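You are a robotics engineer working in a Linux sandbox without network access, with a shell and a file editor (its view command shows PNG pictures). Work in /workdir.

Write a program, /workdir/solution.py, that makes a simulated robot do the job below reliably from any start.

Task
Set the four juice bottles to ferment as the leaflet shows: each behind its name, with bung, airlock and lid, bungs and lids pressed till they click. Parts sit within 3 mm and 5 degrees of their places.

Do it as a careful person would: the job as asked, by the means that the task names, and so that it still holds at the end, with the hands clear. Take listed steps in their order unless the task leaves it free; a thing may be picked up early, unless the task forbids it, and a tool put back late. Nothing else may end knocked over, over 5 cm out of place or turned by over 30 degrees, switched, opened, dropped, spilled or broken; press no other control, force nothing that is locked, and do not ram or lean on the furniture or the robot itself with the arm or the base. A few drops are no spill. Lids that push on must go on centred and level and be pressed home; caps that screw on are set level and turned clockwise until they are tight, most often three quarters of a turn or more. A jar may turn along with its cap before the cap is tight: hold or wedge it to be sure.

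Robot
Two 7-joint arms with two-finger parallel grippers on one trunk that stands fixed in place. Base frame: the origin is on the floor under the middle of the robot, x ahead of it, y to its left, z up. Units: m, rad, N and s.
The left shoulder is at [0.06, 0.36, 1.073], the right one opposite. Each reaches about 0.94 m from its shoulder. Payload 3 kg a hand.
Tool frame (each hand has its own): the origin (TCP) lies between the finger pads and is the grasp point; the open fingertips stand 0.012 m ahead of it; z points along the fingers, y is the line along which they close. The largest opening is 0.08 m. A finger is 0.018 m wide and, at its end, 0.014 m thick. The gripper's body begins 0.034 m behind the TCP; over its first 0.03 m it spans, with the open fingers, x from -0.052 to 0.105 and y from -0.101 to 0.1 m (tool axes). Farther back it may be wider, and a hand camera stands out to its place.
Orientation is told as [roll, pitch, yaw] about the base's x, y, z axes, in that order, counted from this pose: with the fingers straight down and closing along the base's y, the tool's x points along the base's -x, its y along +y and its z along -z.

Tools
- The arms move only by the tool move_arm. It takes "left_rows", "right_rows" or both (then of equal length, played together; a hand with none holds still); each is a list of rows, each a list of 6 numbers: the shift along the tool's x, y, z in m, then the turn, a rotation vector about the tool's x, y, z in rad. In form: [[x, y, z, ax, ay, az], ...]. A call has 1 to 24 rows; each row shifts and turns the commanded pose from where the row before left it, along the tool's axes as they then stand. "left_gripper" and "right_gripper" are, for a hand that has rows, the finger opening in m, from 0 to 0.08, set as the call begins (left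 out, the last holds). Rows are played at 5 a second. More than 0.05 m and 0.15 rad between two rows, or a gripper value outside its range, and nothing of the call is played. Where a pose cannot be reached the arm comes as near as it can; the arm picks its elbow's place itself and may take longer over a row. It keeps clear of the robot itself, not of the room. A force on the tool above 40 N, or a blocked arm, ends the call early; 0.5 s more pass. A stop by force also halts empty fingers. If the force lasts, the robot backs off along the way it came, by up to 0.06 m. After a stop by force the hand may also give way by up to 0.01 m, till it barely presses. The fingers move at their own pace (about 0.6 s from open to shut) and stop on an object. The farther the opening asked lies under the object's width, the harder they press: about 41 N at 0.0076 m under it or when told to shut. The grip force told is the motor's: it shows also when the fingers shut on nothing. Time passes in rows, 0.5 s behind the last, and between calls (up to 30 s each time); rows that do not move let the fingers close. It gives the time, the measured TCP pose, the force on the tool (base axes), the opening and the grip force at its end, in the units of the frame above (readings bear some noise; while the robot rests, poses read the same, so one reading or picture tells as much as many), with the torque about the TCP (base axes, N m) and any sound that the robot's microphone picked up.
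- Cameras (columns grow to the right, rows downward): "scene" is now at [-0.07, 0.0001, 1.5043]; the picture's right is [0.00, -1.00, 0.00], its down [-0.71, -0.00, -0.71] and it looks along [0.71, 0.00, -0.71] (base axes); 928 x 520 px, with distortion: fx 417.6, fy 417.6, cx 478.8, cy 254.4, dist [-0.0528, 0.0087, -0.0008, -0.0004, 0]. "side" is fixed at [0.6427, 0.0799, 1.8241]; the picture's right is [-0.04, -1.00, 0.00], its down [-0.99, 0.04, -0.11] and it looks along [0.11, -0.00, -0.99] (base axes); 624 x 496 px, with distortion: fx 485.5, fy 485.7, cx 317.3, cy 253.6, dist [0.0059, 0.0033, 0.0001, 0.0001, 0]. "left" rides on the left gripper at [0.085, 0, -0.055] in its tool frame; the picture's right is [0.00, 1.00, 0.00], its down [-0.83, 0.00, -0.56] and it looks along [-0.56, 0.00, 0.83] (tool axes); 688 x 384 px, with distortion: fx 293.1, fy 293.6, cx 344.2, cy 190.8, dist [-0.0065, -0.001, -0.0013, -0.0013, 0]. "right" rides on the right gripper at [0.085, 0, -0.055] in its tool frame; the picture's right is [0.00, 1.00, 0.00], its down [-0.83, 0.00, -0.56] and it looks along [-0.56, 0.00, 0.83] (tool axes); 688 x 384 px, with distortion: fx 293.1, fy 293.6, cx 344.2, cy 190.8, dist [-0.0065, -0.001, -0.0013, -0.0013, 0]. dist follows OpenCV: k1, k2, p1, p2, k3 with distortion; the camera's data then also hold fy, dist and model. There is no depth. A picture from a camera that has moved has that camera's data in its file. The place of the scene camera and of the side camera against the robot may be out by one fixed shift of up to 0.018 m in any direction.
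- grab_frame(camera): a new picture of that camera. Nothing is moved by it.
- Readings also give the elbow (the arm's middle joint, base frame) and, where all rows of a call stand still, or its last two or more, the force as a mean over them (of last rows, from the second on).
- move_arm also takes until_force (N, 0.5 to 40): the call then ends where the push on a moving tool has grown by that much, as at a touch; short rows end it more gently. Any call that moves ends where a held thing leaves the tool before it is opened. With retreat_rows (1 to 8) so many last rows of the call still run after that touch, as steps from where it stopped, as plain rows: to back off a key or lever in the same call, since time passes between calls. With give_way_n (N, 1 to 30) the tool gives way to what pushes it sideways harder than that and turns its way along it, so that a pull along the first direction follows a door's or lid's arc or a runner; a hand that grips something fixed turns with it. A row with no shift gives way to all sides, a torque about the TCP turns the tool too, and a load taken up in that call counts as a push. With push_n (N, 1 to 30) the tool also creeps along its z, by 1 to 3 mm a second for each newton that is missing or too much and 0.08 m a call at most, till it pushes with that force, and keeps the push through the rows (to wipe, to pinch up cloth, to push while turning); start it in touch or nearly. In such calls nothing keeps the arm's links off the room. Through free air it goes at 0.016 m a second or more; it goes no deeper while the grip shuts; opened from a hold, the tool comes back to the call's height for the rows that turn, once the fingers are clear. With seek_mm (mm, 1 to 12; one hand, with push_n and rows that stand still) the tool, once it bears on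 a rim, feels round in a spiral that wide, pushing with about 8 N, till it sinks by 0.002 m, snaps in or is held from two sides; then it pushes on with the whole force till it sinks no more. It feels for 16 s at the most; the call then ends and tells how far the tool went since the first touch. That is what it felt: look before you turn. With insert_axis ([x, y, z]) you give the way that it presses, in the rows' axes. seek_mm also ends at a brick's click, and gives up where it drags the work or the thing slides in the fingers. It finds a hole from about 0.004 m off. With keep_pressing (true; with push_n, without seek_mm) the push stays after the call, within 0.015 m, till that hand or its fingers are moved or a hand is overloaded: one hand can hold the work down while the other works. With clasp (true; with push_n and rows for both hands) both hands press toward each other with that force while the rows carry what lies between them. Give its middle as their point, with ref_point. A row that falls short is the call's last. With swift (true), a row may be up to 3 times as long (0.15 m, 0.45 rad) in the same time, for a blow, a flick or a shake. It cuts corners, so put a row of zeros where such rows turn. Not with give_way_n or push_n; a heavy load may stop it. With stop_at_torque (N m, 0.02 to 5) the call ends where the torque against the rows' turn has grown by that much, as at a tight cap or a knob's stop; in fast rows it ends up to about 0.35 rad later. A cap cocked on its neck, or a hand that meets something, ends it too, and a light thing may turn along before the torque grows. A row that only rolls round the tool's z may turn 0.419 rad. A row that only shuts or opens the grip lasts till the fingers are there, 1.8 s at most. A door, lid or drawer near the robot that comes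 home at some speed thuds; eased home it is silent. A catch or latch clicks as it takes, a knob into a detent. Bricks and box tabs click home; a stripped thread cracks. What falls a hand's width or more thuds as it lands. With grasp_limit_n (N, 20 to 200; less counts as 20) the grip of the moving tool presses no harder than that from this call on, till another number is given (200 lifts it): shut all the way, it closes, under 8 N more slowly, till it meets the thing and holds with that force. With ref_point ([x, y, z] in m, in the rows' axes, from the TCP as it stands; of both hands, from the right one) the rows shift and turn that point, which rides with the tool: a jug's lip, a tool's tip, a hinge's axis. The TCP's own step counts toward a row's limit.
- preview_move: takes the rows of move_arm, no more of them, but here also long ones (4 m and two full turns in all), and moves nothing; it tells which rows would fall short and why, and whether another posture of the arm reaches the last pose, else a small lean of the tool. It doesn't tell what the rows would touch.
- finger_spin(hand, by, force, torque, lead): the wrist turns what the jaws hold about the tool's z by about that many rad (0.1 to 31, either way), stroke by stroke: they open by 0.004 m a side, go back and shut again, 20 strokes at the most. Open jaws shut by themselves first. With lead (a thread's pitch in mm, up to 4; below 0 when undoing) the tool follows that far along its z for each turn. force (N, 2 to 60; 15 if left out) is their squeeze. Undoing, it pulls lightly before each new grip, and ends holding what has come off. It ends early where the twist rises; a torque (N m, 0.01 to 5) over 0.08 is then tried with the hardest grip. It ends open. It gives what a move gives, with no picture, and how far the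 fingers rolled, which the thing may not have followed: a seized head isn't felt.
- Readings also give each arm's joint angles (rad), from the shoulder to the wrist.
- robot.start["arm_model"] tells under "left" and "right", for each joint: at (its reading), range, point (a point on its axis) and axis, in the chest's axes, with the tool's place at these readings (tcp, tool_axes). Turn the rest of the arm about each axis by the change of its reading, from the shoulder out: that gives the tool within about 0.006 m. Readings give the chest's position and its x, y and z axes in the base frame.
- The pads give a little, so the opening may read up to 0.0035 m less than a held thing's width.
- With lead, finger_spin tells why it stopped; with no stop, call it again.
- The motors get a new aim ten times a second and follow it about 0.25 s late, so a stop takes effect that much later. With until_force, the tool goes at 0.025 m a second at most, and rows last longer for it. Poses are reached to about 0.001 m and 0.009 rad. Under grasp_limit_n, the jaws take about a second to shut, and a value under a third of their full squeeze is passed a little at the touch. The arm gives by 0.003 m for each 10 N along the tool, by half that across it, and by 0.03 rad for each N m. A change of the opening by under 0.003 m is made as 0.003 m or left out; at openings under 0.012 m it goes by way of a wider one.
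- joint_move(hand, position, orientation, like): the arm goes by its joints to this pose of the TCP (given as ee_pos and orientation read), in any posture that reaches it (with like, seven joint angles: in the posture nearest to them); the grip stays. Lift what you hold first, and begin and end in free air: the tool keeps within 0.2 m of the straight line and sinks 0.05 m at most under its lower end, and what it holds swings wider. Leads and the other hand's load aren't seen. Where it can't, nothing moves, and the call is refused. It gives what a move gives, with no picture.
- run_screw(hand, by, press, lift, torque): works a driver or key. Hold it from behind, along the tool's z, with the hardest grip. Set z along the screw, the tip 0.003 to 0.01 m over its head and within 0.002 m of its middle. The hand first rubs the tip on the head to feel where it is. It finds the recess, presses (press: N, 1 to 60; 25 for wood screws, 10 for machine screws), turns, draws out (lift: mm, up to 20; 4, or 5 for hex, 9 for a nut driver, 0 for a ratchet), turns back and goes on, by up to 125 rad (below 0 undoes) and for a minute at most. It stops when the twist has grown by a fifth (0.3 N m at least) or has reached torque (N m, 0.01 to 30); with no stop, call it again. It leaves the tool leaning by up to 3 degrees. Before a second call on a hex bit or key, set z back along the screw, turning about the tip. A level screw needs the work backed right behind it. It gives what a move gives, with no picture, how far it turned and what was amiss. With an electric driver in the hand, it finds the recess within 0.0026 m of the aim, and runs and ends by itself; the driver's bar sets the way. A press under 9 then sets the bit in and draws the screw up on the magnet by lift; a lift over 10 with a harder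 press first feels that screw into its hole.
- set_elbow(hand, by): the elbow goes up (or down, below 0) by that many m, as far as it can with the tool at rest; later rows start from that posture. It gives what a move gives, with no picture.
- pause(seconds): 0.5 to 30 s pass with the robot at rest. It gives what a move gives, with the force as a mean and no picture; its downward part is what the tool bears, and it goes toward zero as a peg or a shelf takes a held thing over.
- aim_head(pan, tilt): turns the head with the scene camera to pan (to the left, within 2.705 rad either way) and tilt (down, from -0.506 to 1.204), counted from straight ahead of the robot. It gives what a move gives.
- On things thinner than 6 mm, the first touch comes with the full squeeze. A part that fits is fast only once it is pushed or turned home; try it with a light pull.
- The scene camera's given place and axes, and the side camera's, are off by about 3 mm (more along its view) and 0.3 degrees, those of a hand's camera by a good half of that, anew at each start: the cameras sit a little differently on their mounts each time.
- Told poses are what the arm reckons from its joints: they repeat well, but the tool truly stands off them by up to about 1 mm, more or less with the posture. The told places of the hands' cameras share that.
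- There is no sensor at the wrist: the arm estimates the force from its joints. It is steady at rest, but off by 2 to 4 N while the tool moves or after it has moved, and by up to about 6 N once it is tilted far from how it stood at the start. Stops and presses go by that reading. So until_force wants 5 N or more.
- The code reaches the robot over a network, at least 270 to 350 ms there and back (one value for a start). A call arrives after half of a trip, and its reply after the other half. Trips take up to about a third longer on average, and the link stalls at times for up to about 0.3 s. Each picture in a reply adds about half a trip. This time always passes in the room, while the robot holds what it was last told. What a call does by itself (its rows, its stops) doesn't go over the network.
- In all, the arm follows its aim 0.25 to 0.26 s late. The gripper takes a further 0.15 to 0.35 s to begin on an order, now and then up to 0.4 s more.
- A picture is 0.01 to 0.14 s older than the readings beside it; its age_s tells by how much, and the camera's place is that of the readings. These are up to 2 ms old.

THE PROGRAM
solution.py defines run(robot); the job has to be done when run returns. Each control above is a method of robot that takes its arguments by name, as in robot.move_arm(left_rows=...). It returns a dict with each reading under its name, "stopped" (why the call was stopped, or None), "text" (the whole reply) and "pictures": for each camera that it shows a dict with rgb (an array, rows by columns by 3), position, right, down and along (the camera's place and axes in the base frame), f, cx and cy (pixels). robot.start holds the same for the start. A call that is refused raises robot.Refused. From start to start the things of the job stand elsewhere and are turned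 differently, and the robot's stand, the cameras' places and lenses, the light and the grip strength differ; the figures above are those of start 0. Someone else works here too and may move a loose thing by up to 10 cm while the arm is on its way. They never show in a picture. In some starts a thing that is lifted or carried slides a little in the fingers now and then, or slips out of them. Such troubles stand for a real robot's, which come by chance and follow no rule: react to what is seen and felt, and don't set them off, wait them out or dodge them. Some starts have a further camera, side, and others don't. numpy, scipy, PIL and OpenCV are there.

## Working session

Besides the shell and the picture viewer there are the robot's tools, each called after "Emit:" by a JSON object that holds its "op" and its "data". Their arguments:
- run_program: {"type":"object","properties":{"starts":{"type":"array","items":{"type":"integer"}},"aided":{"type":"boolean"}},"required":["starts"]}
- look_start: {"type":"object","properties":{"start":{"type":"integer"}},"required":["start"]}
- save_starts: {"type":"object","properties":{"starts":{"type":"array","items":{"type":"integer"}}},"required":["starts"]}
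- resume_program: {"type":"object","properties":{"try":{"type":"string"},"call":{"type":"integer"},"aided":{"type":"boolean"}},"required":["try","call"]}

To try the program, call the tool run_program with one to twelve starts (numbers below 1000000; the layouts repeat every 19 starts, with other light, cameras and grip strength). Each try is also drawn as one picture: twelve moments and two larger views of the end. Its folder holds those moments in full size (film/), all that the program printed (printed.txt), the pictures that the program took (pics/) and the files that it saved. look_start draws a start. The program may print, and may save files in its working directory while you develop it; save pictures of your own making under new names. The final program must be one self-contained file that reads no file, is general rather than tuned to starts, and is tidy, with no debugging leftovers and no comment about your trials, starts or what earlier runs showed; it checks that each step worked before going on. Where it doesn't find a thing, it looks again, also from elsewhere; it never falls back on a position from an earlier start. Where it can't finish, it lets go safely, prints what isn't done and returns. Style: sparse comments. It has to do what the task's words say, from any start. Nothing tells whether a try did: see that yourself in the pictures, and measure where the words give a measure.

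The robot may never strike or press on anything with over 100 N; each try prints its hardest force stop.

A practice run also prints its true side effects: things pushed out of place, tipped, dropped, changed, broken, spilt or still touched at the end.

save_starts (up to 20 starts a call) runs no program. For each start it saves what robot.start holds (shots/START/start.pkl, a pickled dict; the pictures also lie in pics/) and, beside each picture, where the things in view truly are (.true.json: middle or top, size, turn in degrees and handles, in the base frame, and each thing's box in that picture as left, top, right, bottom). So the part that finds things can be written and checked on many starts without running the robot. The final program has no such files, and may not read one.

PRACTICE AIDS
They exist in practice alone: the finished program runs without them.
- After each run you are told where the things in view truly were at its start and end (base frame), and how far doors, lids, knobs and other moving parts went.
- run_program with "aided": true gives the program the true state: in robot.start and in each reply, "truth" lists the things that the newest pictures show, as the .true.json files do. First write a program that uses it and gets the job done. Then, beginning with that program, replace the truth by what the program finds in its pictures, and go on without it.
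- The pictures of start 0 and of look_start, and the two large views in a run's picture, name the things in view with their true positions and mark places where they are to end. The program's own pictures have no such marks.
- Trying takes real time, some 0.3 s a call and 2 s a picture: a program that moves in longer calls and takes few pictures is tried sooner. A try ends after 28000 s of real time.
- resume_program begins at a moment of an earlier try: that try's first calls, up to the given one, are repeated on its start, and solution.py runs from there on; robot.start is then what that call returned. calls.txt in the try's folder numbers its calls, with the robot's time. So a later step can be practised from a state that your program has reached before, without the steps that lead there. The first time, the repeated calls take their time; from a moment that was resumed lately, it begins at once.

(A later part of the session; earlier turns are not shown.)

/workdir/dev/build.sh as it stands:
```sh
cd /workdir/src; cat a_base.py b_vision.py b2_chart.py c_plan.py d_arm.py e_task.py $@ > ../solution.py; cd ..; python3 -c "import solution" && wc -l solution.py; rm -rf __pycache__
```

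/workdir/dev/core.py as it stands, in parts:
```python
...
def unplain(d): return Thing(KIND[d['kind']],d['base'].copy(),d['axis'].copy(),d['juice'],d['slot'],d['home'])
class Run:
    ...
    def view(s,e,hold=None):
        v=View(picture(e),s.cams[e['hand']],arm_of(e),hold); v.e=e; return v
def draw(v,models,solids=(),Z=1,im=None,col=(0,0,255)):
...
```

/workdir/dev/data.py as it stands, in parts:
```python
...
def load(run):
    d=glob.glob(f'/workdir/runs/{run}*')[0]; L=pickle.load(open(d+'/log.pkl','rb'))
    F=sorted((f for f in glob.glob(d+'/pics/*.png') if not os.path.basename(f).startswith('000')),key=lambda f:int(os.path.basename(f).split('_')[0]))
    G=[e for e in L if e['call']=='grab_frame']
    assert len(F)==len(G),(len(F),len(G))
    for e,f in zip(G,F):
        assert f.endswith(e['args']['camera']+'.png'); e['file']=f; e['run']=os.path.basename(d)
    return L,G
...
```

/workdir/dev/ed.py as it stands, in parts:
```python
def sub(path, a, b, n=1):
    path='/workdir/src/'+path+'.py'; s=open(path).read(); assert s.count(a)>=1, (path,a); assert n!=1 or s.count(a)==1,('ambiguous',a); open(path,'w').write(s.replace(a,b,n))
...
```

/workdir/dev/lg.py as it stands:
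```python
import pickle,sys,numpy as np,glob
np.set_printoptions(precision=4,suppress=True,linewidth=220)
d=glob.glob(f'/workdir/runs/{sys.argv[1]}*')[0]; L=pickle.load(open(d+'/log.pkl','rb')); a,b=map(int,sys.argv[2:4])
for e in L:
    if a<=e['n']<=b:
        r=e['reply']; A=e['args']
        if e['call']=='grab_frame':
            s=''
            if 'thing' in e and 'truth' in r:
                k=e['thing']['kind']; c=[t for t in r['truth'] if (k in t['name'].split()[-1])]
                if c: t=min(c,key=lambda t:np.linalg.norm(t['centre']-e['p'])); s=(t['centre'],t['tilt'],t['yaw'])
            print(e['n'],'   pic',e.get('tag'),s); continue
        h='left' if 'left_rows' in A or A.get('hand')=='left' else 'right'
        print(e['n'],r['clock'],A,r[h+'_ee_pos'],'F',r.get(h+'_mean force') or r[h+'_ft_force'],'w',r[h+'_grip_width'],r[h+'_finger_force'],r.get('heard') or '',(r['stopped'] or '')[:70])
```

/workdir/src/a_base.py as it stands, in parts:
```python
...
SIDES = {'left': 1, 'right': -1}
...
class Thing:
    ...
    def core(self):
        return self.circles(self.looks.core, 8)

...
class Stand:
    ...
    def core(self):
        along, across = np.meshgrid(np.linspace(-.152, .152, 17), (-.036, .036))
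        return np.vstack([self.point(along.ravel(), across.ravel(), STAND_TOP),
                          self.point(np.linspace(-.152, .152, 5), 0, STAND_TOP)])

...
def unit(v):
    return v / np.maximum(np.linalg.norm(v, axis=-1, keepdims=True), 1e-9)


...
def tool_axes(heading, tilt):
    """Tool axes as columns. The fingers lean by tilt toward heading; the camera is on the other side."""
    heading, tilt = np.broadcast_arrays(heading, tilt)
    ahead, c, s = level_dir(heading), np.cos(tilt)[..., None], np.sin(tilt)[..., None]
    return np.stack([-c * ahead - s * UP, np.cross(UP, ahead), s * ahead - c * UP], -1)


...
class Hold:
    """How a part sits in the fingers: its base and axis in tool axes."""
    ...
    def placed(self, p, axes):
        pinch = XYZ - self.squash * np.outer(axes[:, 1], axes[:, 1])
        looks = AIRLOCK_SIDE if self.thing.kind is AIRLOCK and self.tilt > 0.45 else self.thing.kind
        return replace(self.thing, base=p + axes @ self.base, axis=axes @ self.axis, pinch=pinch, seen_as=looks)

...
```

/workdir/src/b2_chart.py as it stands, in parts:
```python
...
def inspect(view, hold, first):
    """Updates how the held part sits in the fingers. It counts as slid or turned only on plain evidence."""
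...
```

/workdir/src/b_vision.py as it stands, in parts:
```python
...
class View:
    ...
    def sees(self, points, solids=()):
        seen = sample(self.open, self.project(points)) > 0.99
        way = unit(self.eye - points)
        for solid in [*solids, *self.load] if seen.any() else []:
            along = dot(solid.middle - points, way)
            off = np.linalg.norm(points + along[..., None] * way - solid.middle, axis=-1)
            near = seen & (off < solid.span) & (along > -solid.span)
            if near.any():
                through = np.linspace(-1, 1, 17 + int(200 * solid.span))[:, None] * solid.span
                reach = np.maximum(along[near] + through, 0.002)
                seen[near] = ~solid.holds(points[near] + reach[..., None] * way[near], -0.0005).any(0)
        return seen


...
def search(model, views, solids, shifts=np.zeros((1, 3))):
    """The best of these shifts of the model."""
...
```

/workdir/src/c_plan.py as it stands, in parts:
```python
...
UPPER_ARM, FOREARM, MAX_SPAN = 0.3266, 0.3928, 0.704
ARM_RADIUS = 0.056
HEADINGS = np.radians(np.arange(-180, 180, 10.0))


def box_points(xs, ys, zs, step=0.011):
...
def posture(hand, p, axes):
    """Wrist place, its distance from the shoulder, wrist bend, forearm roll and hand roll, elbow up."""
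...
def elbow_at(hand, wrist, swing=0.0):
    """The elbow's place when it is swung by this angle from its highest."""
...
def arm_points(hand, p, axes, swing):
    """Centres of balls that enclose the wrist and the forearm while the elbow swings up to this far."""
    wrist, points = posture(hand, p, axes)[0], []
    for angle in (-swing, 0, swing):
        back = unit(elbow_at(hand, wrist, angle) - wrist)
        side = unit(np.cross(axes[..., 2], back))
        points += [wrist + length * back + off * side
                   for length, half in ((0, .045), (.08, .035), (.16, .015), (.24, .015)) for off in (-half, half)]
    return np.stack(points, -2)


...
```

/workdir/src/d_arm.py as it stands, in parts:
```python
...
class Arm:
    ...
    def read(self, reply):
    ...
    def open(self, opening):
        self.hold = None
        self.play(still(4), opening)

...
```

```bash
cd /workdir; python3 dev/lg.py 015_start205 104 115; ls runs/015_start205/pics | sed -n 1,60p | tr '\n' ' '; cat > dev/t30.py <<'E'
exec(open('/workdir/dev/core.py').read())
R=Run('015_start205')
ims=[]
for e in R.G:
    if e['n'] in (107,110,115,117):
        v=R.view(e); W=[unplain(t) for t in e['things']]
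        ims.append(draw(v,W,W))
        print(e['n'],e['p'],e['reply'].get('right_elbow'))
cv2.imwrite('/workdir/dev/a.png',np.vstack([np.hstack(ims[:2]),np.hstack(ims[2:4])]))
E
python3 dev/t30.py
```

```text
104 222.6 {'left_rows': 24} [0.4495, 0.5197, 1.0602] F [1.5, 0.4, -0.5] w 0.0516 0.1  
105 223.6 {'left_rows': 1} [0.4497, 0.5193, 1.0602] F [1.51, 0.34, -0.46] w 0.0516 0.0  
106 228.6 {'right_rows': 18, 'right_gripper': 0.044} [0.8356, -0.2663, 0.8313] F [0.27, -1.79, -0.97] w 0.0443 0.0  
107    pic grasp 
108 230.5 {'right_rows': 2} [0.8337, -0.2675, 0.8314] F [0.9, -2.9, -0.5] w 0.0443 0.0  
109 234.1 {'right_rows': 14, 'until_force': 12} [0.8335, -0.2674, 0.7764] F [-0.08, -1.85, -1.52] w 0.0443 0.1  
110    pic grasp 
111 235.9 {'right_rows': 1} [0.8335, -0.2674, 0.7765] F [-0.3, -1.9, -1.3] w 0.0443 0.0  
112 238.2 {'right_rows': 7, 'until_force': 7} [0.8343, -0.2672, 0.7592] F [-0.7, -1.4, 0.0] w 0.0443 0.0  stopped in row 7 (right hand): the arm was blocked; the commanded pose
113 239.8 {'right_rows': 4, 'right_gripper': 0.0443} [0.8343, -0.2673, 0.7593] F [-0.7, -1.45, 0.03] w 0.0443 0.1  
114 244.3 {'right_rows': 18, 'right_gripper': 0.08} [0.6198, -0.0811, 1.0507] F [-1.14, 0.61, -0.04] w 0.08 0.1  
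115    pic look_from 
000_left.json 000_left.png 000_right.json 000_right.png 000_scene.json 000_scene.png 000_side.json 000_side.png 003_left.json 003_left.png 006_left.json 006_left.png 008_left.json 008_left.png 012_right.json 012_right.png 015_right.json 015_right.png 017_right.json 017_right.png 021_left.json 021_left.png 027_right.json 027_right.png 030_right.json 030_right.png 033_right.json 033_right.png 040_right.json 040_right.png 043_right.json 043_right.png 046_right.json 046_right.png 053_right.json 053_right.png 056_right.json 056_right.png 059_right.json 059_right.png 066_right.json 066_right.png 068_right.json 068_right.png 072_right.json 072_right.png 078_right.json 078_right.png 082_left.json 082_left.png 086_left.json 086_left.png 092_left.json 092_left.png 095_left.json 095_left.png 099_left.json 099_left.png 105_left.json 105_left.png 107 [ 0.84 -0.27  0.83] None
110 [ 0.83 -0.27  0.78] None
115 [ 0.62 -0.08  1.05] None
117 [ 0.72 -0.22  1.05] None
```

View /workdir/dev/a.png

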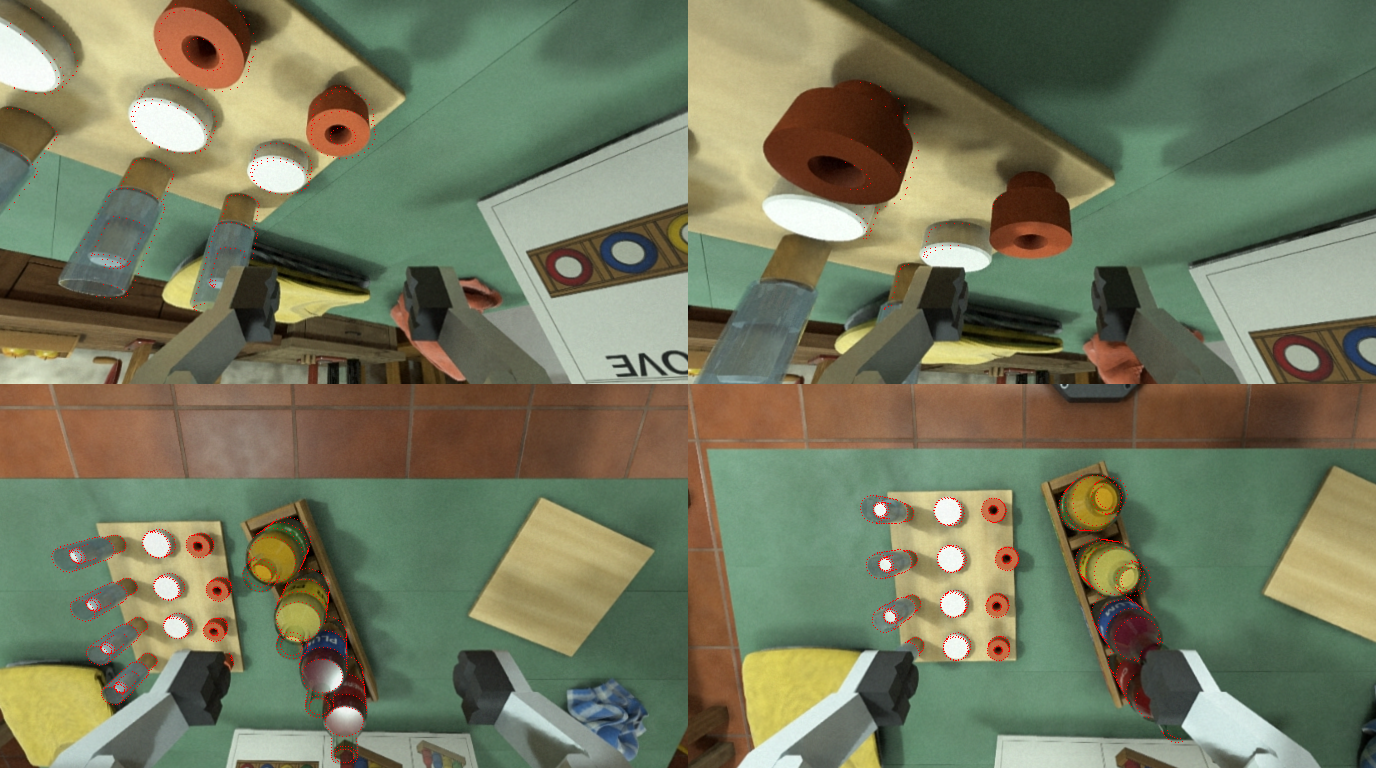

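```bash
cd /workdir; cp solution.py old/solution_015_logged.py; cat > solution.py <<'E'
import numpy as np
from scipy.spatial.transform import Rotation
def run(robot):
    r = robot.start
    axes = Rotation.from_euler('xyz', r['right_orientation']).as_matrix() * (-1, 1, -1)
    down = np.array([0, 0, -1.0]) @ axes
    for d in (0.005, 0.005, 0.003, 0.002, 0.002, 0.002, 0.002):
        r = robot.move_arm(right_rows=[[*map(float, d * down), 0, 0, 0]] + [[0.0] * 6] * 3)
        print(r['right_ee_pos'], r.get('right_mean force'), r['right_torque'], r['right_elbow'], r['stopped'])
        if r['stopped']:
            print(r['text'][:600])
            break
    robot.aim_head(pan=-0.2, tilt=0.65)
    for c in ('scene', 'side', 'left', 'right'):
        try:
            robot.grab_frame(camera=c)
        except Exception as e:
            print(e)
E
```

```text
(no output)
```

Emit:
{"op": "resume_program", "data": {"try": "015_start205", "call": 111}}

```text
start 205: the program ran to its end; ended at 251 s after 12 calls; force stops 0; side effects: must apple is still touched; picture: runs/016_start205/film.png
truly, at the start (base frame, m): oak bottle stand middle [0.75, -0.117, 0.742], turned 19.0 degrees; apple juice bottle middle [0.787, 0.256, 0.803], turned -1.0 degrees; clear airlock middle [0.647, -0.393, 0.769], turned -89.0 degrees; pear juice bottle middle [0.683, 0.296, 0.803], turned -112.0 degrees; clear airlock middle [0.71, -0.392, 0.769], turned -89.0 degrees; plum juice bottle middle [0.714, 0.158, 0.803], turned -97.0 degrees; clear airlock middle [0.773, -0.391, 0.769], turned -89.0 degrees; cherry juice bottle middle [0.646, 0.208, 0.803], turned -112.0 degrees; clear airlock middle [0.836, -0.39, 0.769], turned -89.0 degrees; bored bung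 middle [0.645, -0.269, 0.741], turned -89.0 degrees; white airlock lid middle [0.646, -0.331, 0.735], turned -89.0 degrees; bored bung middle [0.707, -0.253, 0.741], turned -178.0 degrees; white airlock lid middle [0.709, -0.33, 0.735], turned -89.0 degrees; bored bung middle [0.771, -0.267, 0.741], turned -89.0 degrees; white airlock lid middle [0.772, -0.329, 0.735], turned -89.0 degrees; bored bung middle [0.834, -0.266, 0.741], turned -89.0 degrees
truly, at the end (base frame, m): oak bottle stand middle [0.75, -0.117, 0.742], turned 19.0 degrees; apple juice bottle middle [0.642, -0.155, 0.805], turned -31.0 degrees; clear airlock middle [0.647, -0.393, 0.769], turned -89.0 degrees; pear juice bottle middle [0.714, -0.131, 0.805], turned 67.0 degrees; clear airlock middle [0.71, -0.392, 0.769], turned -89.0 degrees; plum juice bottle middle [0.787, -0.105, 0.805], turned -77.0 degrees; clear airlock middle [0.773, -0.391, 0.769], turned -89.0 degrees; cherry juice bottle middle [0.857, -0.078, 0.805], turned -112.0 degrees; clear airlock middle [0.836, -0.39, 0.769], turned -89.0 degrees; bored bung middle [0.645, -0.269, 0.741], turned -89.0 degrees; white airlock lid middle [0.646, -0.331, 0.735], turned -89.0 degrees; bored bung middle [0.707, -0.253, 0.741], turned -178.0 degrees; white airlock lid middle [0.709, -0.33, 0.735], turned -89.0 degrees; bored bung middle [0.771, -0.267, 0.741], turned -89.0 degrees; white airlock lid middle [0.772, -0.329, 0.735], turned -89.0 degrees; bored bung middle [0.834, -0.266, 0.741], turned -89.0 degrees
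[0.8336, -0.2673, 0.7716] [0.51, -2.1, -0.88] [0.19, 0.14, 0.3] [0.3709, -0.3011, 1.1523] None
[0.8338, -0.267, 0.7668] [1.32, -2.65, 0.25] [0.37, 0.22, 0.23] [0.3721, -0.2999, 1.149] None
[0.8338, -0.267, 0.7634] [1.39, -1.91, -0.5] [0.36, 0.42, 0.14] [0.3729, -0.3002, 1.146] None
[0.8339, -0.2673, 0.7615] [0.02, -2.13, -0.15] [0.21, 0.1, 0.15] [0.3729, -0.3, 1.1449] None
[0.8338, -0.2672, 0.7596] [0.35, -2.37, 0.01] [0.39, 0.22, 0.25] [0.3731, -0.2999, 1.1441] None
[0.8348, -0.2672, 0.7595] [-0.62, -1.72, 0.61] [0.33, 0.1, 0.31] [0.3729, -0.2999, 1.143] None
[0.8357, -0.2667, 0.7602] [-0.11, -1.62, 0.3] [0.28, 0.0, 0.27] [0.374, -0.2999, 1.1421] None
```

```bash
cd /workdir; ls runs/016_start205/pics | tail -10; cat > dev/t31.py <<'E'
exec(open('/workdir/dev/core.py').read())
p=np.array([0.8338,-0.2672,0.7596]); ax=tool_axes(np.radians(-50),np.radians(20))
w=posture('right',p,ax); print(w, elbow_at('right',w[0]))
B=arm_points('right',p,ax,0.7); top=np.array([.642,-.155,.88])
np.set_printoptions(precision=3)
print(B[8:16]); print(np.linalg.norm(B-top,axis=1).min())
s=pickle.load(open(glob.glob('/workdir/shots/*/start.pkl')[0],'rb'))
M=s['arm_model']['right']; print(M)
E
python3 dev/t31.py
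```

```text
150_scene.json
150_scene.png
151_side.json
151_side.png
152_left.json
152_left.png
153_right.json
153_right.png
(array([ 0.71, -0.26,  0.95]), np.float64(0.6715927457638509), np.float64(0.7104791510988988), np.float64(-0.4667485824695308), np.float64(1.3681455415901356)) [ 0.37 -0.31  1.14]
[[ 0.726 -0.296  0.963]
 [ 0.697 -0.216  0.933]
 [ 0.655 -0.298  0.999]
 [ 0.631 -0.236  0.976]
 [ 0.579 -0.291  1.032]
 [ 0.569 -0.264  1.023]
 [ 0.511 -0.302  1.072]
 [ 0.501 -0.275  1.062]]
0.09589732973009166
{'at': [0.09983, -0.22148, 0.10402, 2.32443, 0.0267, 1.03882, 0.18919], 'range': [[-2.86234, 2.86234], [-1.72788, 1.72788], [-2.86234, 2.86234], [0.10472, 3.03687], [-2.86234, 2.86234], [-0.57596, 3.12414], [-3.64774, 2.07694]], 'point': [[0.06, -0.36, 0.0], [0.06, -0.36, 0.0], [-0.0091, -0.3669, 0.3083], [0.0697, -0.3504, 0.3263], [0.4354, -0.2787, 0.2022], [0.4354, -0.2787, 0.2022], [0.5217, -0.2622, 0.0951]], 'axis': [[0.0, 0.0, 1.0], [-0.0996, 0.995, 0.0], [-0.2186, -0.0219, 0.9756], [-0.1999, 0.9795, -0.0228], [0.8461, 0.1609, -0.5082], [-0.1867, 0.9824, 0.0001], [-0.0011, -0.0001, -1.0]], 'slides': [False, False, False, False, False, False, False], 'tcp': [0.5216, -0.2623, -0.0049], 'tool_axes': [[-1.0, 0.0014, 0.0011], [0.0014, 1.0, -0.0001], [-0.0011, -0.0001, -1.0]]}
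```

View /workdir/runs/016_start205/film.png

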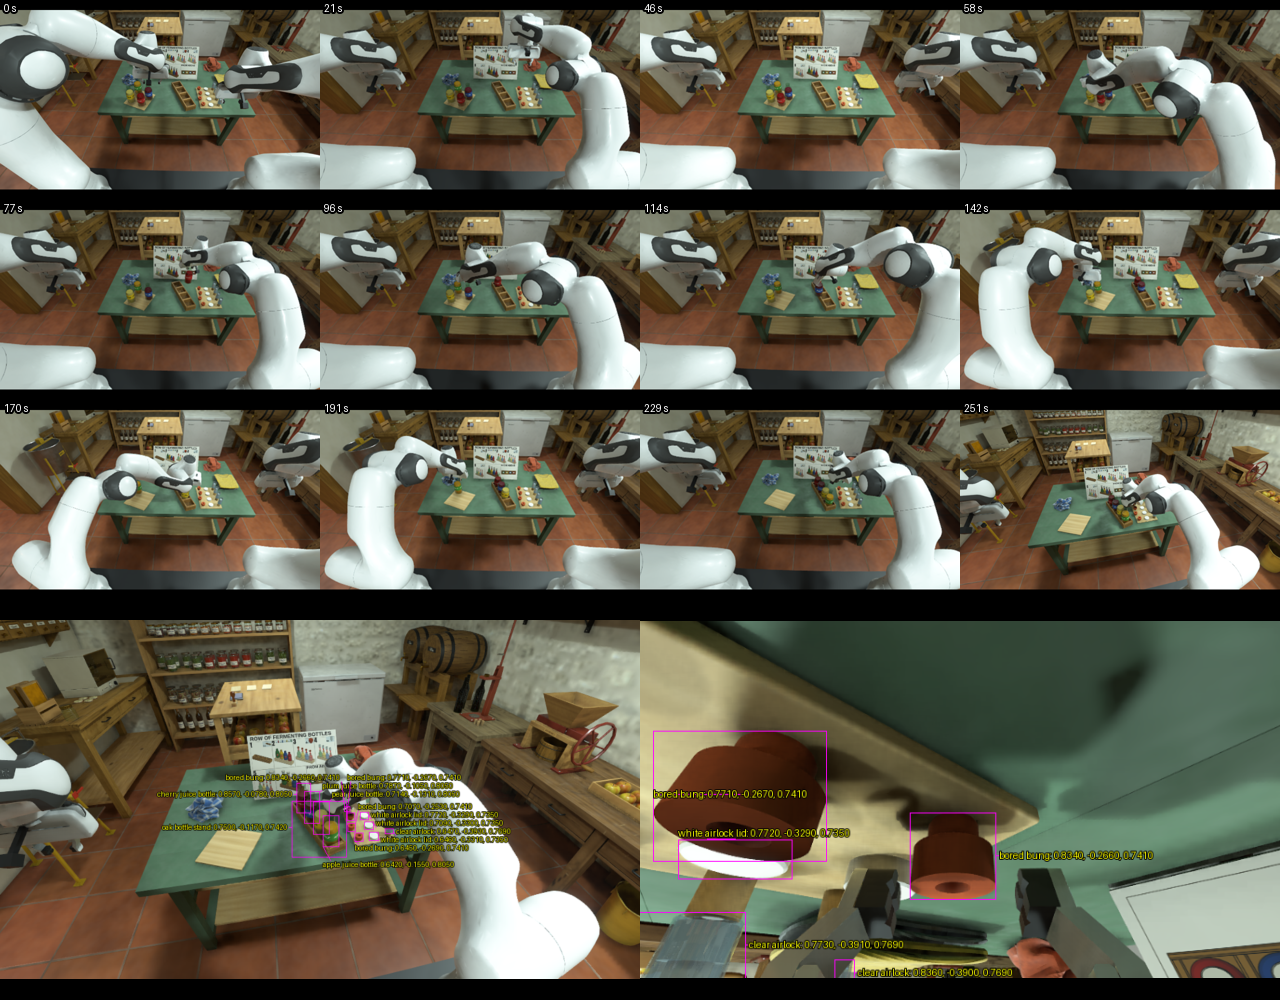

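```bash
cd /workdir; cat > dev/t31.py <<'E'
exec(open('/workdir/dev/core.py').read())
def proj(j,P):
    P=np.atleast_2d(P); R=np.array([j['right'],j['down'],j['along']]); c=(P-j['position'])@R.T
    K=np.array([[j['f'],0,j['cx']-.5],[0,j.get('fy',j['f']),j['cy']-.5],[0,0,1]])
    return cv2.projectPoints(c,np.zeros(3),np.zeros(3),K,np.array(j['dist'],float))[0][:,0], j['f']/c[:,2]
def over(png,j,arms,Z=2):
    im=cv2.resize(cv2.imread(png),None,fx=Z,fy=Z,interpolation=cv2.INTER_CUBIC)
    for hand,p,ax in arms:
        B=arm_points(hand,np.array(p),ax,0.0); B=B[:len(B)//3]; q,s=proj(j,B)
        for a,b in zip(q,s): cv2.circle(im,tuple(int(x) for x in (a+.5)*Z),int(b*ARM_RADIUS*Z),(0,0,255),1)
    return im
j0=json.load(open('/workdir/start0/pics/000_side.json'))
a=over('/workdir/start0/pics/000_side.png',j0,[('left',[0.6507,0.1615,1.0698],tool_axes(0,0)),('right',[0.5127,-0.2066,1.0676],tool_axes(0,0))],1.5)
j1=json.load(open('/workdir/runs/016_start205/pics/151_side.json'))
b=over('/workdir/runs/016_start205/pics/151_side.png',j1,[('right',[0.8357,-0.2667,0.7602],tool_axes(np.radians(-50),np.radians(20)))],1.5)
h=min(a.shape[0],b.shape[0]); cv2.imwrite('/workdir/dev/a.png',np.hstack([a[:h],b[:h]]))
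s=pickle.load(open(glob.glob('/workdir/shots/*/start.pkl')[0],'rb')); print(s['arm_model']['left'])
E
python3 dev/t31.py
```

```text
{'at': [0.23841, -0.04782, 0.08063, 2.22146, 0.00506, 0.96709, 0.31503], 'range': [[-2.86234, 2.86234], [-1.72788, 1.72788], [-2.86234, 2.86234], [0.10472, 3.03687], [-2.86234, 2.86234], [-0.57596, 3.12414], [-3.64774, 2.07694]], 'point': [[0.06, 0.36, 0.0], [0.06, 0.36, 0.0], [0.0453, 0.3636, 0.3156], [0.1236, 0.3377, 0.3196], [0.4685, 0.2244, 0.1697], [0.4685, 0.2244, 0.1697], [0.5522, 0.197, 0.0628]], 'axis': [[0.0, 0.0, -1.0], [0.2361, 0.9717, 0.0], [0.0465, -0.0113, -0.9989], [0.3136, 0.9495, 0.0039], [-0.7828, 0.2562, 0.5671], [0.3109, 0.9505, -0.0003], [-0.0005, 0.0005, 1.0]], 'slides': [False, False, False, False, False, False, False], 'tcp': [0.5522, 0.1969, -0.0372], 'tool_axes': [[-1.0, 0.0011, -0.0005], [0.0011, 1.0, -0.0005], [0.0005, -0.0005, -1.0]]}
```

View /workdir/dev/a.png

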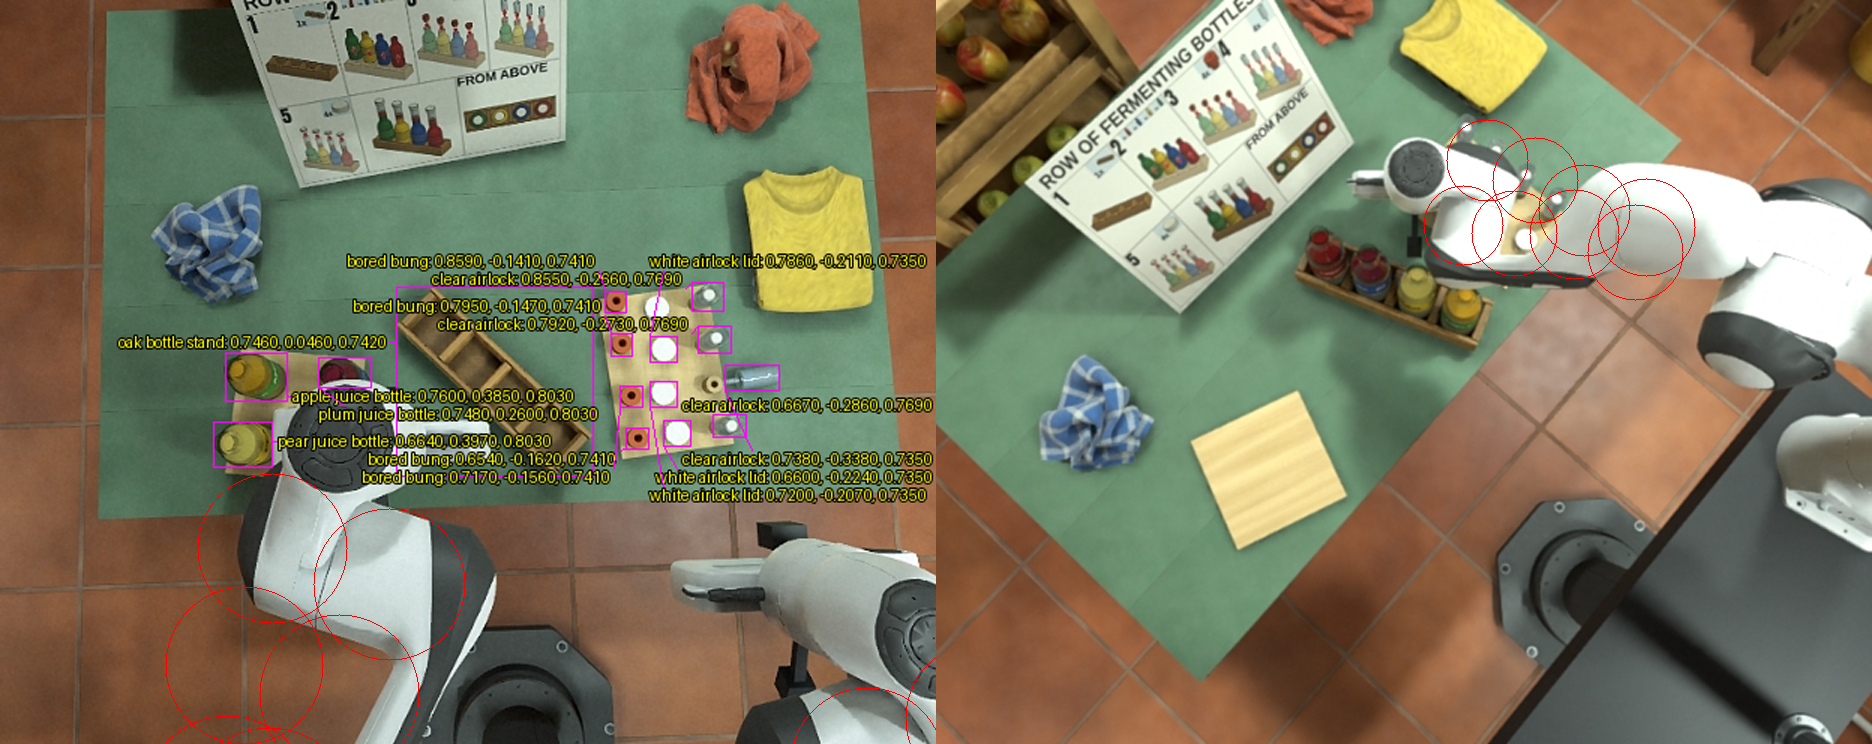

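```bash
cd /workdir; cp -r src old/src_v5; cat dev/ed.py; cat dev/t_plan.py; cat > dev/p1.py <<'E'
from ed import *
sub('c_plan.py','''        side = unit(np.cross(axes[..., 2], back))
        points += [wrist + length * back + off * side
                   for length, half in ((0, .045), (.08, .035), (.16, .015), (.24, .015)) for off in (-half, half)]
''','''        inward = SIDES[hand] * unit(np.cross(back, axes[..., 2]))
        points += [wrist + length * back + off * inward for length, off in FOREARM_BALLS]
''')
sub('c_plan.py','''ARM_RADIUS = 0.056
''','''ARM_RADIUS = 0.056
# Back from the wrist and toward the robot's middle, where the forearm's housing stands out.
FOREARM_BALLS = ((0, -.03), (0, .025), (0, .078), (.08, 0), (.08, .066), (.16, 0), (.16, .045), (.24, -.01), (.24, .02))
''')
sub('b_vision.py','''        way = unit(self.eye - points)
''','''        way, distance = unit(self.eye - points), np.linalg.norm(self.eye - points, axis=-1)
''')
sub('b_vision.py','''np.maximum(along[near] + through, 0.002)''','''np.clip(along[near] + through, 0.002, distance[near])''')
E
cd dev; python3 p1.py; cd ..; sh dev/build.sh z_log.py
```

```text
def sub(path, a, b, n=1):
    path='/workdir/src/'+path+'.py'; s=open(path).read(); assert s.count(a)>=1, (path,a); assert n!=1 or s.count(a)==1,('ambiguous',a); open(path,'w').write(s.replace(a,b,n))
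def fn(path, start, end, new):
    path='/workdir/src/'+path+'.py'; s=open(path).read(); i=s.index(start); j=s.index(end,i+1); open(path,'w').write(s[:i]+new+s[j:])
exec(open('/workdir/dev/core.py').read())
from truth import things
def world_of(s):
    w=World(); T=things(s)
    for t in T:
        c=np.array(t['centre']); n=t['name']
        if 'stand' in n: w.stand=Stand(c[:2],np.radians(t['yaw']),JUICES); continue
        k=kind_of(n); a=UP.copy()
        if t['tilt']>45:
            a=level_dir(np.radians(t['yaw']+90))
            if (s in (0,1,8,16,18) and a[1]>0) or (s==13 and a[0]>0) or (s==12 and a[1]<0): a=-a
        w.things.append(Thing(k,c-a*k.height/2,a,n.split()[0] if k is BOTTLE else None))
        if k is AIRLOCK and t['tilt']<45: w.things.append(Thing(SOCKET,np.r_[c[:2],BOARD]))
    L=sorted([t for t in w.things if t.kind is LID],key=lambda t:t.base[0])
    if len(L)==3: w.things.append(Thing(LID,L[2].base+(L[2].base-L[0].base)/2))
    w.clutter=np.full(MAP_SHAPE,TABLE,np.float32); w.bare=np.zeros(MAP_SHAPE,np.float32); w.bare[100:340,80:720]=1
    for ks,m in (((BOTTLE,),.04),((BUNG,LID,SOCKET),.02)):
        P=np.vstack([t.base[:2]+d for t in w.things if t.kind in ks for d in m*np.array([(1,1),(1,-1),(-1,1),(-1,-1)])])
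        h=cv2.convexHull(cells(P)[:,::-1].astype(np.int32)); cv2.fillConvexPoly(w.clutter,h,BOARD); cv2.fillConvexPoly(w.bare,h,0)
    w.clutter[335:]=1.0
    return w
def play(w,j):
    t=j.thing
    if j.slot is None:
        r=hold_at(t,j.grip.pose.p,j.grip.pose.axes).placed(j.goal.p,j.goal.axes); t.base,t.axis=r.base,r.axis
    else:
        t.base=w.seat(j.slot,t.kind); t.axis=UP.copy(); t.slot=j.slot; t.home=j.final; t.passing=not j.final
def tell(j):
    return '%s%s%s c%.1f t%.0f>%.0f h%.0f>%.0f'%(j.hand[0],'T' if j.slot is None else j.slot,('' if j.final else '*')+('' if j.thing.upright else 'LY' if j.thing.lying else 'INV'),j.cost,np.degrees(j.grip.pose.tilt),np.degrees(j.goal.tilt),np.degrees(j.grip.pose.heading),np.degrees(j.goal.heading))
if __name__=='__main__':
  for s in map(int,sys.argv[1:]):
    w=world_of(s); t0=time.time(); o=[]
    for k in LEVELS:
        out=[]
        for _ in range(9):
            j=Planner(w,k).next_job()
            if not j: break
            if j.cost>5 or not j.thing.upright: out.append(tell(j))
            play(w,j)
        o.append(k.name+' '+' | '.join(out)+('' if sum(t.home for t in w.things if t.kind is k)==4 else ' INCOMPLETE'))
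    print(s,'%.0fs'%(time.time()-t0),*o,sep=';  ')
2019 solution.pyTraceback (most recent call last):
  File "/workdir/dev/p1.py", line 2, in <module>
    sub('c_plan.py','''        side = unit(np.cross(axes[..., 2], back))
    ~~~^^^^^^^^^^^^^^^^^^^^^^^^^^^^^^^^^^^^^^^^^^^^^^^^^^^^^^^^^^^^^^^^^
            points += [wrist + length * back + off * side
            ^^^^^^^^^^^^^^^^^^^^^^^^^^^^^^^^^^^^^^^^^^^^^
    ...<2 lines>...
            points += [wrist + length * back + off * inward for length, off in FOREARM_BALLS]
            ^^^^^^^^^^^^^^^^^^^^^^^^^^^^^^^^^^^^^^^^^^^^^^^^^^^^^^^^^^^^^^^^^^^^^^^^^^^^^^^^^
    ''')
    ^^^^
  File "/workdir/dev/ed.py", line 2, in sub
    path='/workdir/src/'+path+'.py'; s=open(path).read(); assert s.count(a)>=1, (path,a); assert n!=1 or s.count(a)==1,('ambiguous',a); open(path,'w').write(s.replace(a,b,n))
                                       ~~~~^^^^^^
FileNotFoundError: [Errno 2] No such file or directory: '/workdir/src/c_plan.py.py'
```

```bash
cd /workdir; (python3 dev/t_plan.py $(seq 0 18) > dev/plan_old.txt 2>&1); sed -i "s/c_plan.py/c_plan/; s/b_vision.py/b_vision/" dev/p1.py; cd dev; python3 p1.py; cd ..; sh dev/build.sh z_log.py; python3 dev/t_plan.py $(seq 0 18) > dev/plan_new.txt 2>&1; paste -d'\n' dev/plan_old.txt dev/plan_new.txt | cut -c1-330
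```

```text
2020 solution.py
0;  12s;  bottle ;  bung ;  airlock r1LY c0.9 t-50>40 h-83>-10 | r3* c9.0 t0>-0 h10>30;  lid l0 c5.5 t30>30 h-10>-60
0;  11s;  bottle ;  bung ;  airlock r1LY c0.9 t-50>40 h-83>-10 | r3* c9.0 t0>-0 h10>30;  lid l0 c5.5 t30>30 h-10>-60
1;  10s;  bottle ;  bung ;  airlock r2LY c1.1 t-35>55 h-51>100;  lid 
1;  9s;  bottle ;  bung ;  airlock r2LY c1.1 t-35>55 h-51>100;  lid 
2;  10s;  bottle ;  bung ;  airlock ;  lid 
2;  9s;  bottle ;  bung ;  airlock ;  lid 
3;  10s;  bottle ;  bung ;  airlock ;  lid 
3;  10s;  bottle ;  bung ;  airlock ;  lid 
4;  9s;  bottle ;  bung ;  airlock ;  lid 
4;  9s;  bottle ;  bung ;  airlock ;  lid 
5;  10s;  bottle ;  bung ;  airlock ;  lid 
5;  9s;  bottle ;  bung ;  airlock ;  lid 
6;  14s;  bottle ;  bung ;  airlock r3* c9.3 t0>-0 h0>20;  lid l0 c6.6 t30>30 h-40>-50
6;  14s;  bottle ;  bung ;  airlock r3* c9.3 t0>-0 h0>20;  lid l0 c6.6 t30>30 h-40>-50
7;  10s;  bottle ;  bung ;  airlock ;  lid 
7;  9s;  bottle ;  bung ;  airlock ;  lid 
8;  12s;  bottle ;  bung ;  airlock r2LY c0.8 t-50>40 h-68>-10 | r0* c10.7 t0>-0 h0>40;  lid 
8;  11s;  bottle ;  bung ;  airlock r2LY c0.8 t-50>40 h-68>-10 | r0* c10.7 t0>-0 h0>40;  lid 
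9;  11s;  bottle ;  bung ;  airlock ;  lid 
9;  10s;  bottle ;  bung ;  airlock ;  lid 
10;  10s;  bottle ;  bung ;  airlock ;  lid 
10;  9s;  bottle ;  bung ;  airlock ;  lid 
11;  14s;  bottle ;  bung r1 c5.1 t-30>-30 h120>-160;  airlock r3* c10.1 t10>10 h-40>40;  lid 
11;  13s;  bottle ;  bung r1 c5.1 t-30>-30 h120>-160;  airlock r3* c10.1 t10>10 h-40>40;  lid 
12;  12s;  bottle ;  bung ;  airlock r2LY c10.2 t-35>55 h91>110 | r3* c10.6 t0>-0 h0>30;  lid 
12;  11s;  bottle ;  bung ;  airlock r2LY c10.2 t-35>55 h91>110 | r3* c10.6 t0>-0 h0>30;  lid 
13;  9s;  bottle ;  bung ;  airlock r3LY c2.9 t-50>40 h141>80;  lid 
13;  8s;  bottle ;  bung ;  airlock r3LY c2.9 t-50>40 h141>80;  lid 
14;  10s;  bottle ;  bung r0 c5.1 t-30>-30 h-90>-170;  airlock ;  lid 
14;  10s;  bottle ;  bung r0 c5.1 t-30>-30 h-90>-170;  airlock ;  lid 
15;  10s;  bottle ;  bung ;  airlock ;  lid 
15;  10s;  bottle ;  bung ;  airlock ;  lid 
16;  10s;  bottle ;  bung ;  airlock r2LY c1.4 t-50>40 h-113>80 | l3 c5.7 t30>30 h-30>-60;  lid 
16;  10s;  bottle ;  bung ;  airlock r2LY c1.4 t-50>40 h-113>80 | l3 c5.7 t30>30 h-30>-60;  lid 
17;  12s;  bottle ;  bung ;  airlock r3* c8.5 t0>-0 h10>30;  lid 
17;  12s;  bottle ;  bung ;  airlock r3* c8.5 t0>-0 h10>30;  lid 
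18;  9s;  bottle ;  bung ;  airlock r1LY c1.9 t-50>40 h-117>80;  lid 
18;  9s;  bottle ;  bung ;  airlock r1LY c1.9 t-50>40 h-117>80;  lid 
```

```bash
cd /workdir; grep -n "SLID" runs/01[25]_*/notes.txt | cut -c1-200; cat > dev/t32.py <<'E'
exec(open('/workdir/dev/core.py').read())
ims=[]
for run,n in (('015_start202',235),('015_start208',288),('015_start211',177)):
    R=Run(run); e=[e for e in R.G if e['n']==n][0]
    d,b,a,s=e['hold']; h0=Hold(unplain(d),b.copy(),a.copy(),s); h=replace(h0); v=R.view(e); inspect(v,h,replace(h0)); v.load=[]
    h0.squash=h.squash
    m0,m1=(search(x.placed(v.p,v.axes),[v],[]) for x in (h0,h))
    print(run,m0.edge,m0.fill,m0.shown,m1.edge,m1.fill,m1.shown,1000*(h.base-h0.base),np.degrees(h.tilt-h0.tilt))
    raw=draw(v,[],Z=2)
    im=draw(v,[m0.model],Z=2,col=(0,255,0)); im=draw(v,[m1.model],Z=2,im=im)
    ims.append(np.vstack([raw[200:,400:1000],im[200:,400:1000]]))
cv2.imwrite('/workdir/dev/a.png',np.hstack(ims))
E
python3 dev/t32.py
```

```text
runs/012_start145/notes.txt:145:[285 596s]   SLID airlock e0.29 [-1.5  0.   2.5] pitch -0.0 w 0.0289 err [-2.5  1.6  1.7] tilt 2
runs/015_start202/notes.txt:116:[235 473s]   SLID airlock e0.39 [-12.2  -0.   18.1] pitch -11.4 w 0.029 err [  2.2   2.2 -12.7] tilt 90
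runs/015_start208/notes.txt:145:[288 598s]   SLID airlock e0.47 [-16.8   0.   12.9] pitch -9.7 w 0.029 err [ -2.6   4.1 -13.9] tilt 90
runs/015_start211/notes.txt:85:[177 352s]   SLID bung e0.47 [17.2 -0.  -9.7] pitch 29.9 w 0.0243 err [-11.3   0.2   8.3] tilt 0
runs/015_start211/notes.txt:88:[181 360s]   SLID bung e0.56 [-17.4   0.    9.7] pitch -29.9 w 0.0243 err [-0.6 -0.6 -0.2] tilt 30
015_start202 0.18093755705507947 0.9922077922077923 0.7380952380952381 0.3865269451207117 0.9925925925925927 0.7894736842105263 [-12.21  -0.    18.07] -11.418425983962752
015_start208 0.27890718905599204 0.9922077922077923 0.6621621621621622 0.4702355490536058 0.9925925925925927 0.6 [-16.76   0.    12.91] -9.676805945511436
015_start211 0.310674016525066 0.6559999999999999 0.6744186046511628 0.4661400104695831 0.496 0.6444444444444445 [17.22 -0.   -9.65] 29.86614862130575
```

View /workdir/dev/a.png

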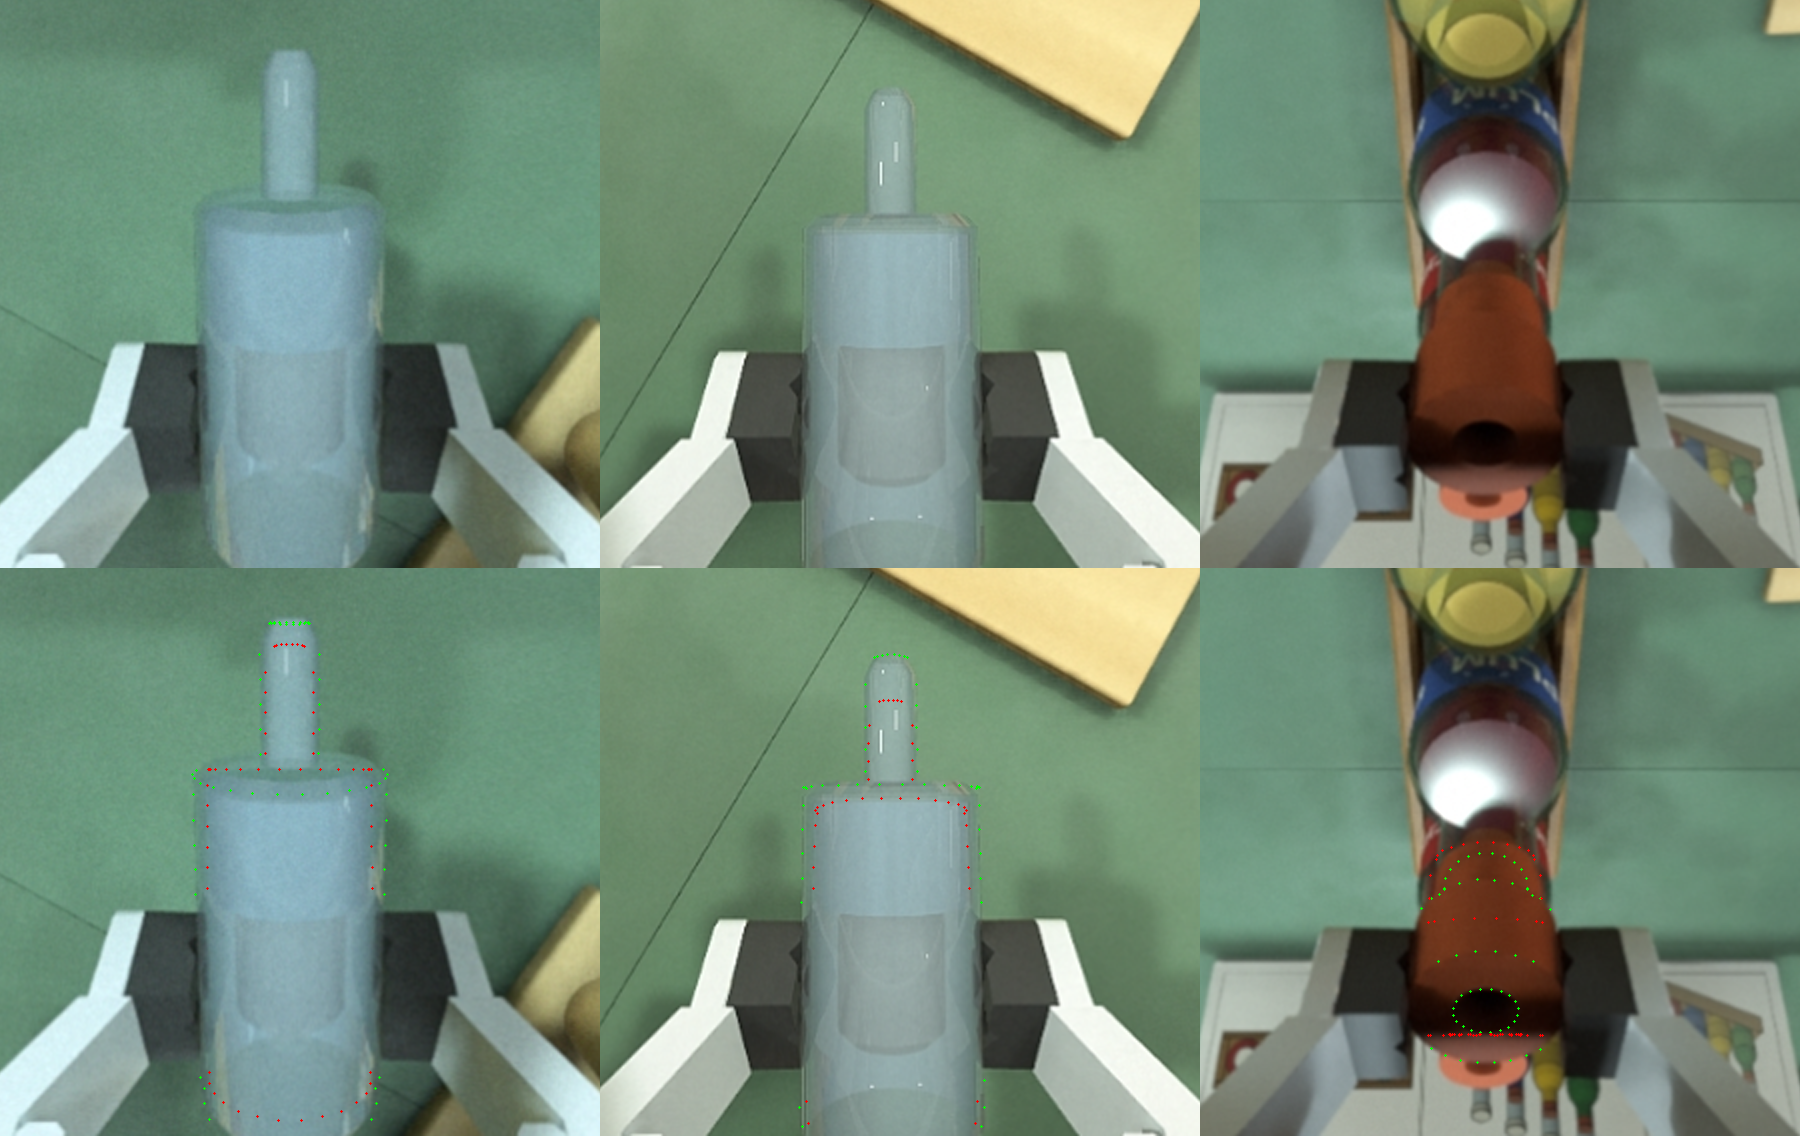

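```bash
cd /workdir; cat dev/t19.py; ls -d runs/01[25]_* runs/00[89]_* runs/01[01]_* | tr '\n' ' '; cat dev/data.py
```

```text
exec(open('/workdir/dev/core.py').read())
for run in sys.argv[1:]:
    r=Run(run); C=[i for i,e in enumerate(r.G) if e.get('charts')]; w=World(); o=[]
    for i in (C[0],C[0],C[-1]):
        V=[r.view(e) for e in r.G[i-5:i+1]]; t0=time.time()
        if i!=C[0]: w.things=[t for t in w.things if t.kind is SOCKET]+[unplain(t) for t in r.G[i]['things'] if t['kind']!='socket']
        chart(V,w); o.append(([w.missing(k) for k in LEVELS+(SOCKET,)],'%.0fs'%(time.time()-t0)))
    print(run[9:],o,[(1000*t.base).round().astype(int).tolist() for t in w.things if t.kind is SOCKET])
runs/008_start13 runs/009_start31 runs/009_start45 runs/009_start57 runs/009_start87 runs/010_start100 runs/010_start103 runs/010_start114 runs/010_start115 runs/011_start116 runs/011_start117 runs/011_start120 runs/011_start123 runs/011_start128 runs/011_start130 runs/011_start131 runs/011_start132 runs/012_start133 runs/012_start134 runs/012_start137 runs/012_start139 runs/012_start141 runs/012_start143 runs/012_start144 runs/012_start145 runs/012_start146 runs/012_start148 runs/012_start149 runs/012_start151 runs/015_start200 runs/015_start201 runs/015_start202 runs/015_start203 runs/015_start204 runs/015_start205 runs/015_start206 runs/015_start207 runs/015_start208 runs/015_start209 runs/015_start211 runs/015_start214 import pickle,glob,os,json,cv2,numpy as np
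def load(run):
    d=glob.glob(f'/workdir/runs/{run}*')[0]; L=pickle.load(open(d+'/log.pkl','rb'))
    F=sorted((f for f in glob.glob(d+'/pics/*.png') if not os.path.basename(f).startswith('000')),key=lambda f:int(os.path.basename(f).split('_')[0]))
    G=[e for e in L if e['call']=='grab_frame']
    assert len(F)==len(G),(len(F),len(G))
    for e,f in zip(G,F):
        assert f.endswith(e['args']['camera']+'.png'); e['file']=f; e['run']=os.path.basename(d)
    return L,G
def picture(e):
    j=json.load(open(e['file'][:-4]+'.json')); j['rgb']=cv2.imread(e['file'])[...,::-1].copy(); return j
def montage(ims,out,cols=2,sc=1):
    ims=[cv2.resize(i,None,fx=sc,fy=sc,interpolation=cv2.INTER_CUBIC if sc>1 else cv2.INTER_AREA) if sc!=1 else i for i in ims]
    ims=[i if i.shape==ims[0].shape else cv2.resize(i,ims[0].shape[1::-1]) for i in ims]
    while len(ims)%cols: ims.append(ims[0]*0)
    cv2.imwrite(out,np.vstack([np.hstack(ims[i:i+cols]) for i in range(0,len(ims),cols)]))
def lab(im,t,y=16):
    im=np.ascontiguousarray(im); cv2.putText(im,t,(4,y),0,.5,(0,0,0),3); cv2.putText(im,t,(4,y),0,.5,(0,255,255),1); return im
if __name__=='__main__':
    import sys
    out,cols,sc=sys.argv[1],int(sys.argv[2]),float(sys.argv[3]); ims=[]
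    for a in sys.argv[4:]:
        run,ns=a.split(':'); G=load(run)[1]
        for n in ns.split(','):
            for e in G:
                if (str(e['n'])==n) or e.get('tag')==n or ('-' in n and int(n.split('-')[0])<=e['n']<=int(n.split('-')[1])):
                    ims.append(lab(cv2.imread(e['file']),'%s %d %s'%(e['run'],e['n'],e.get('tag'))))
    montage(ims,out,cols,sc)
```

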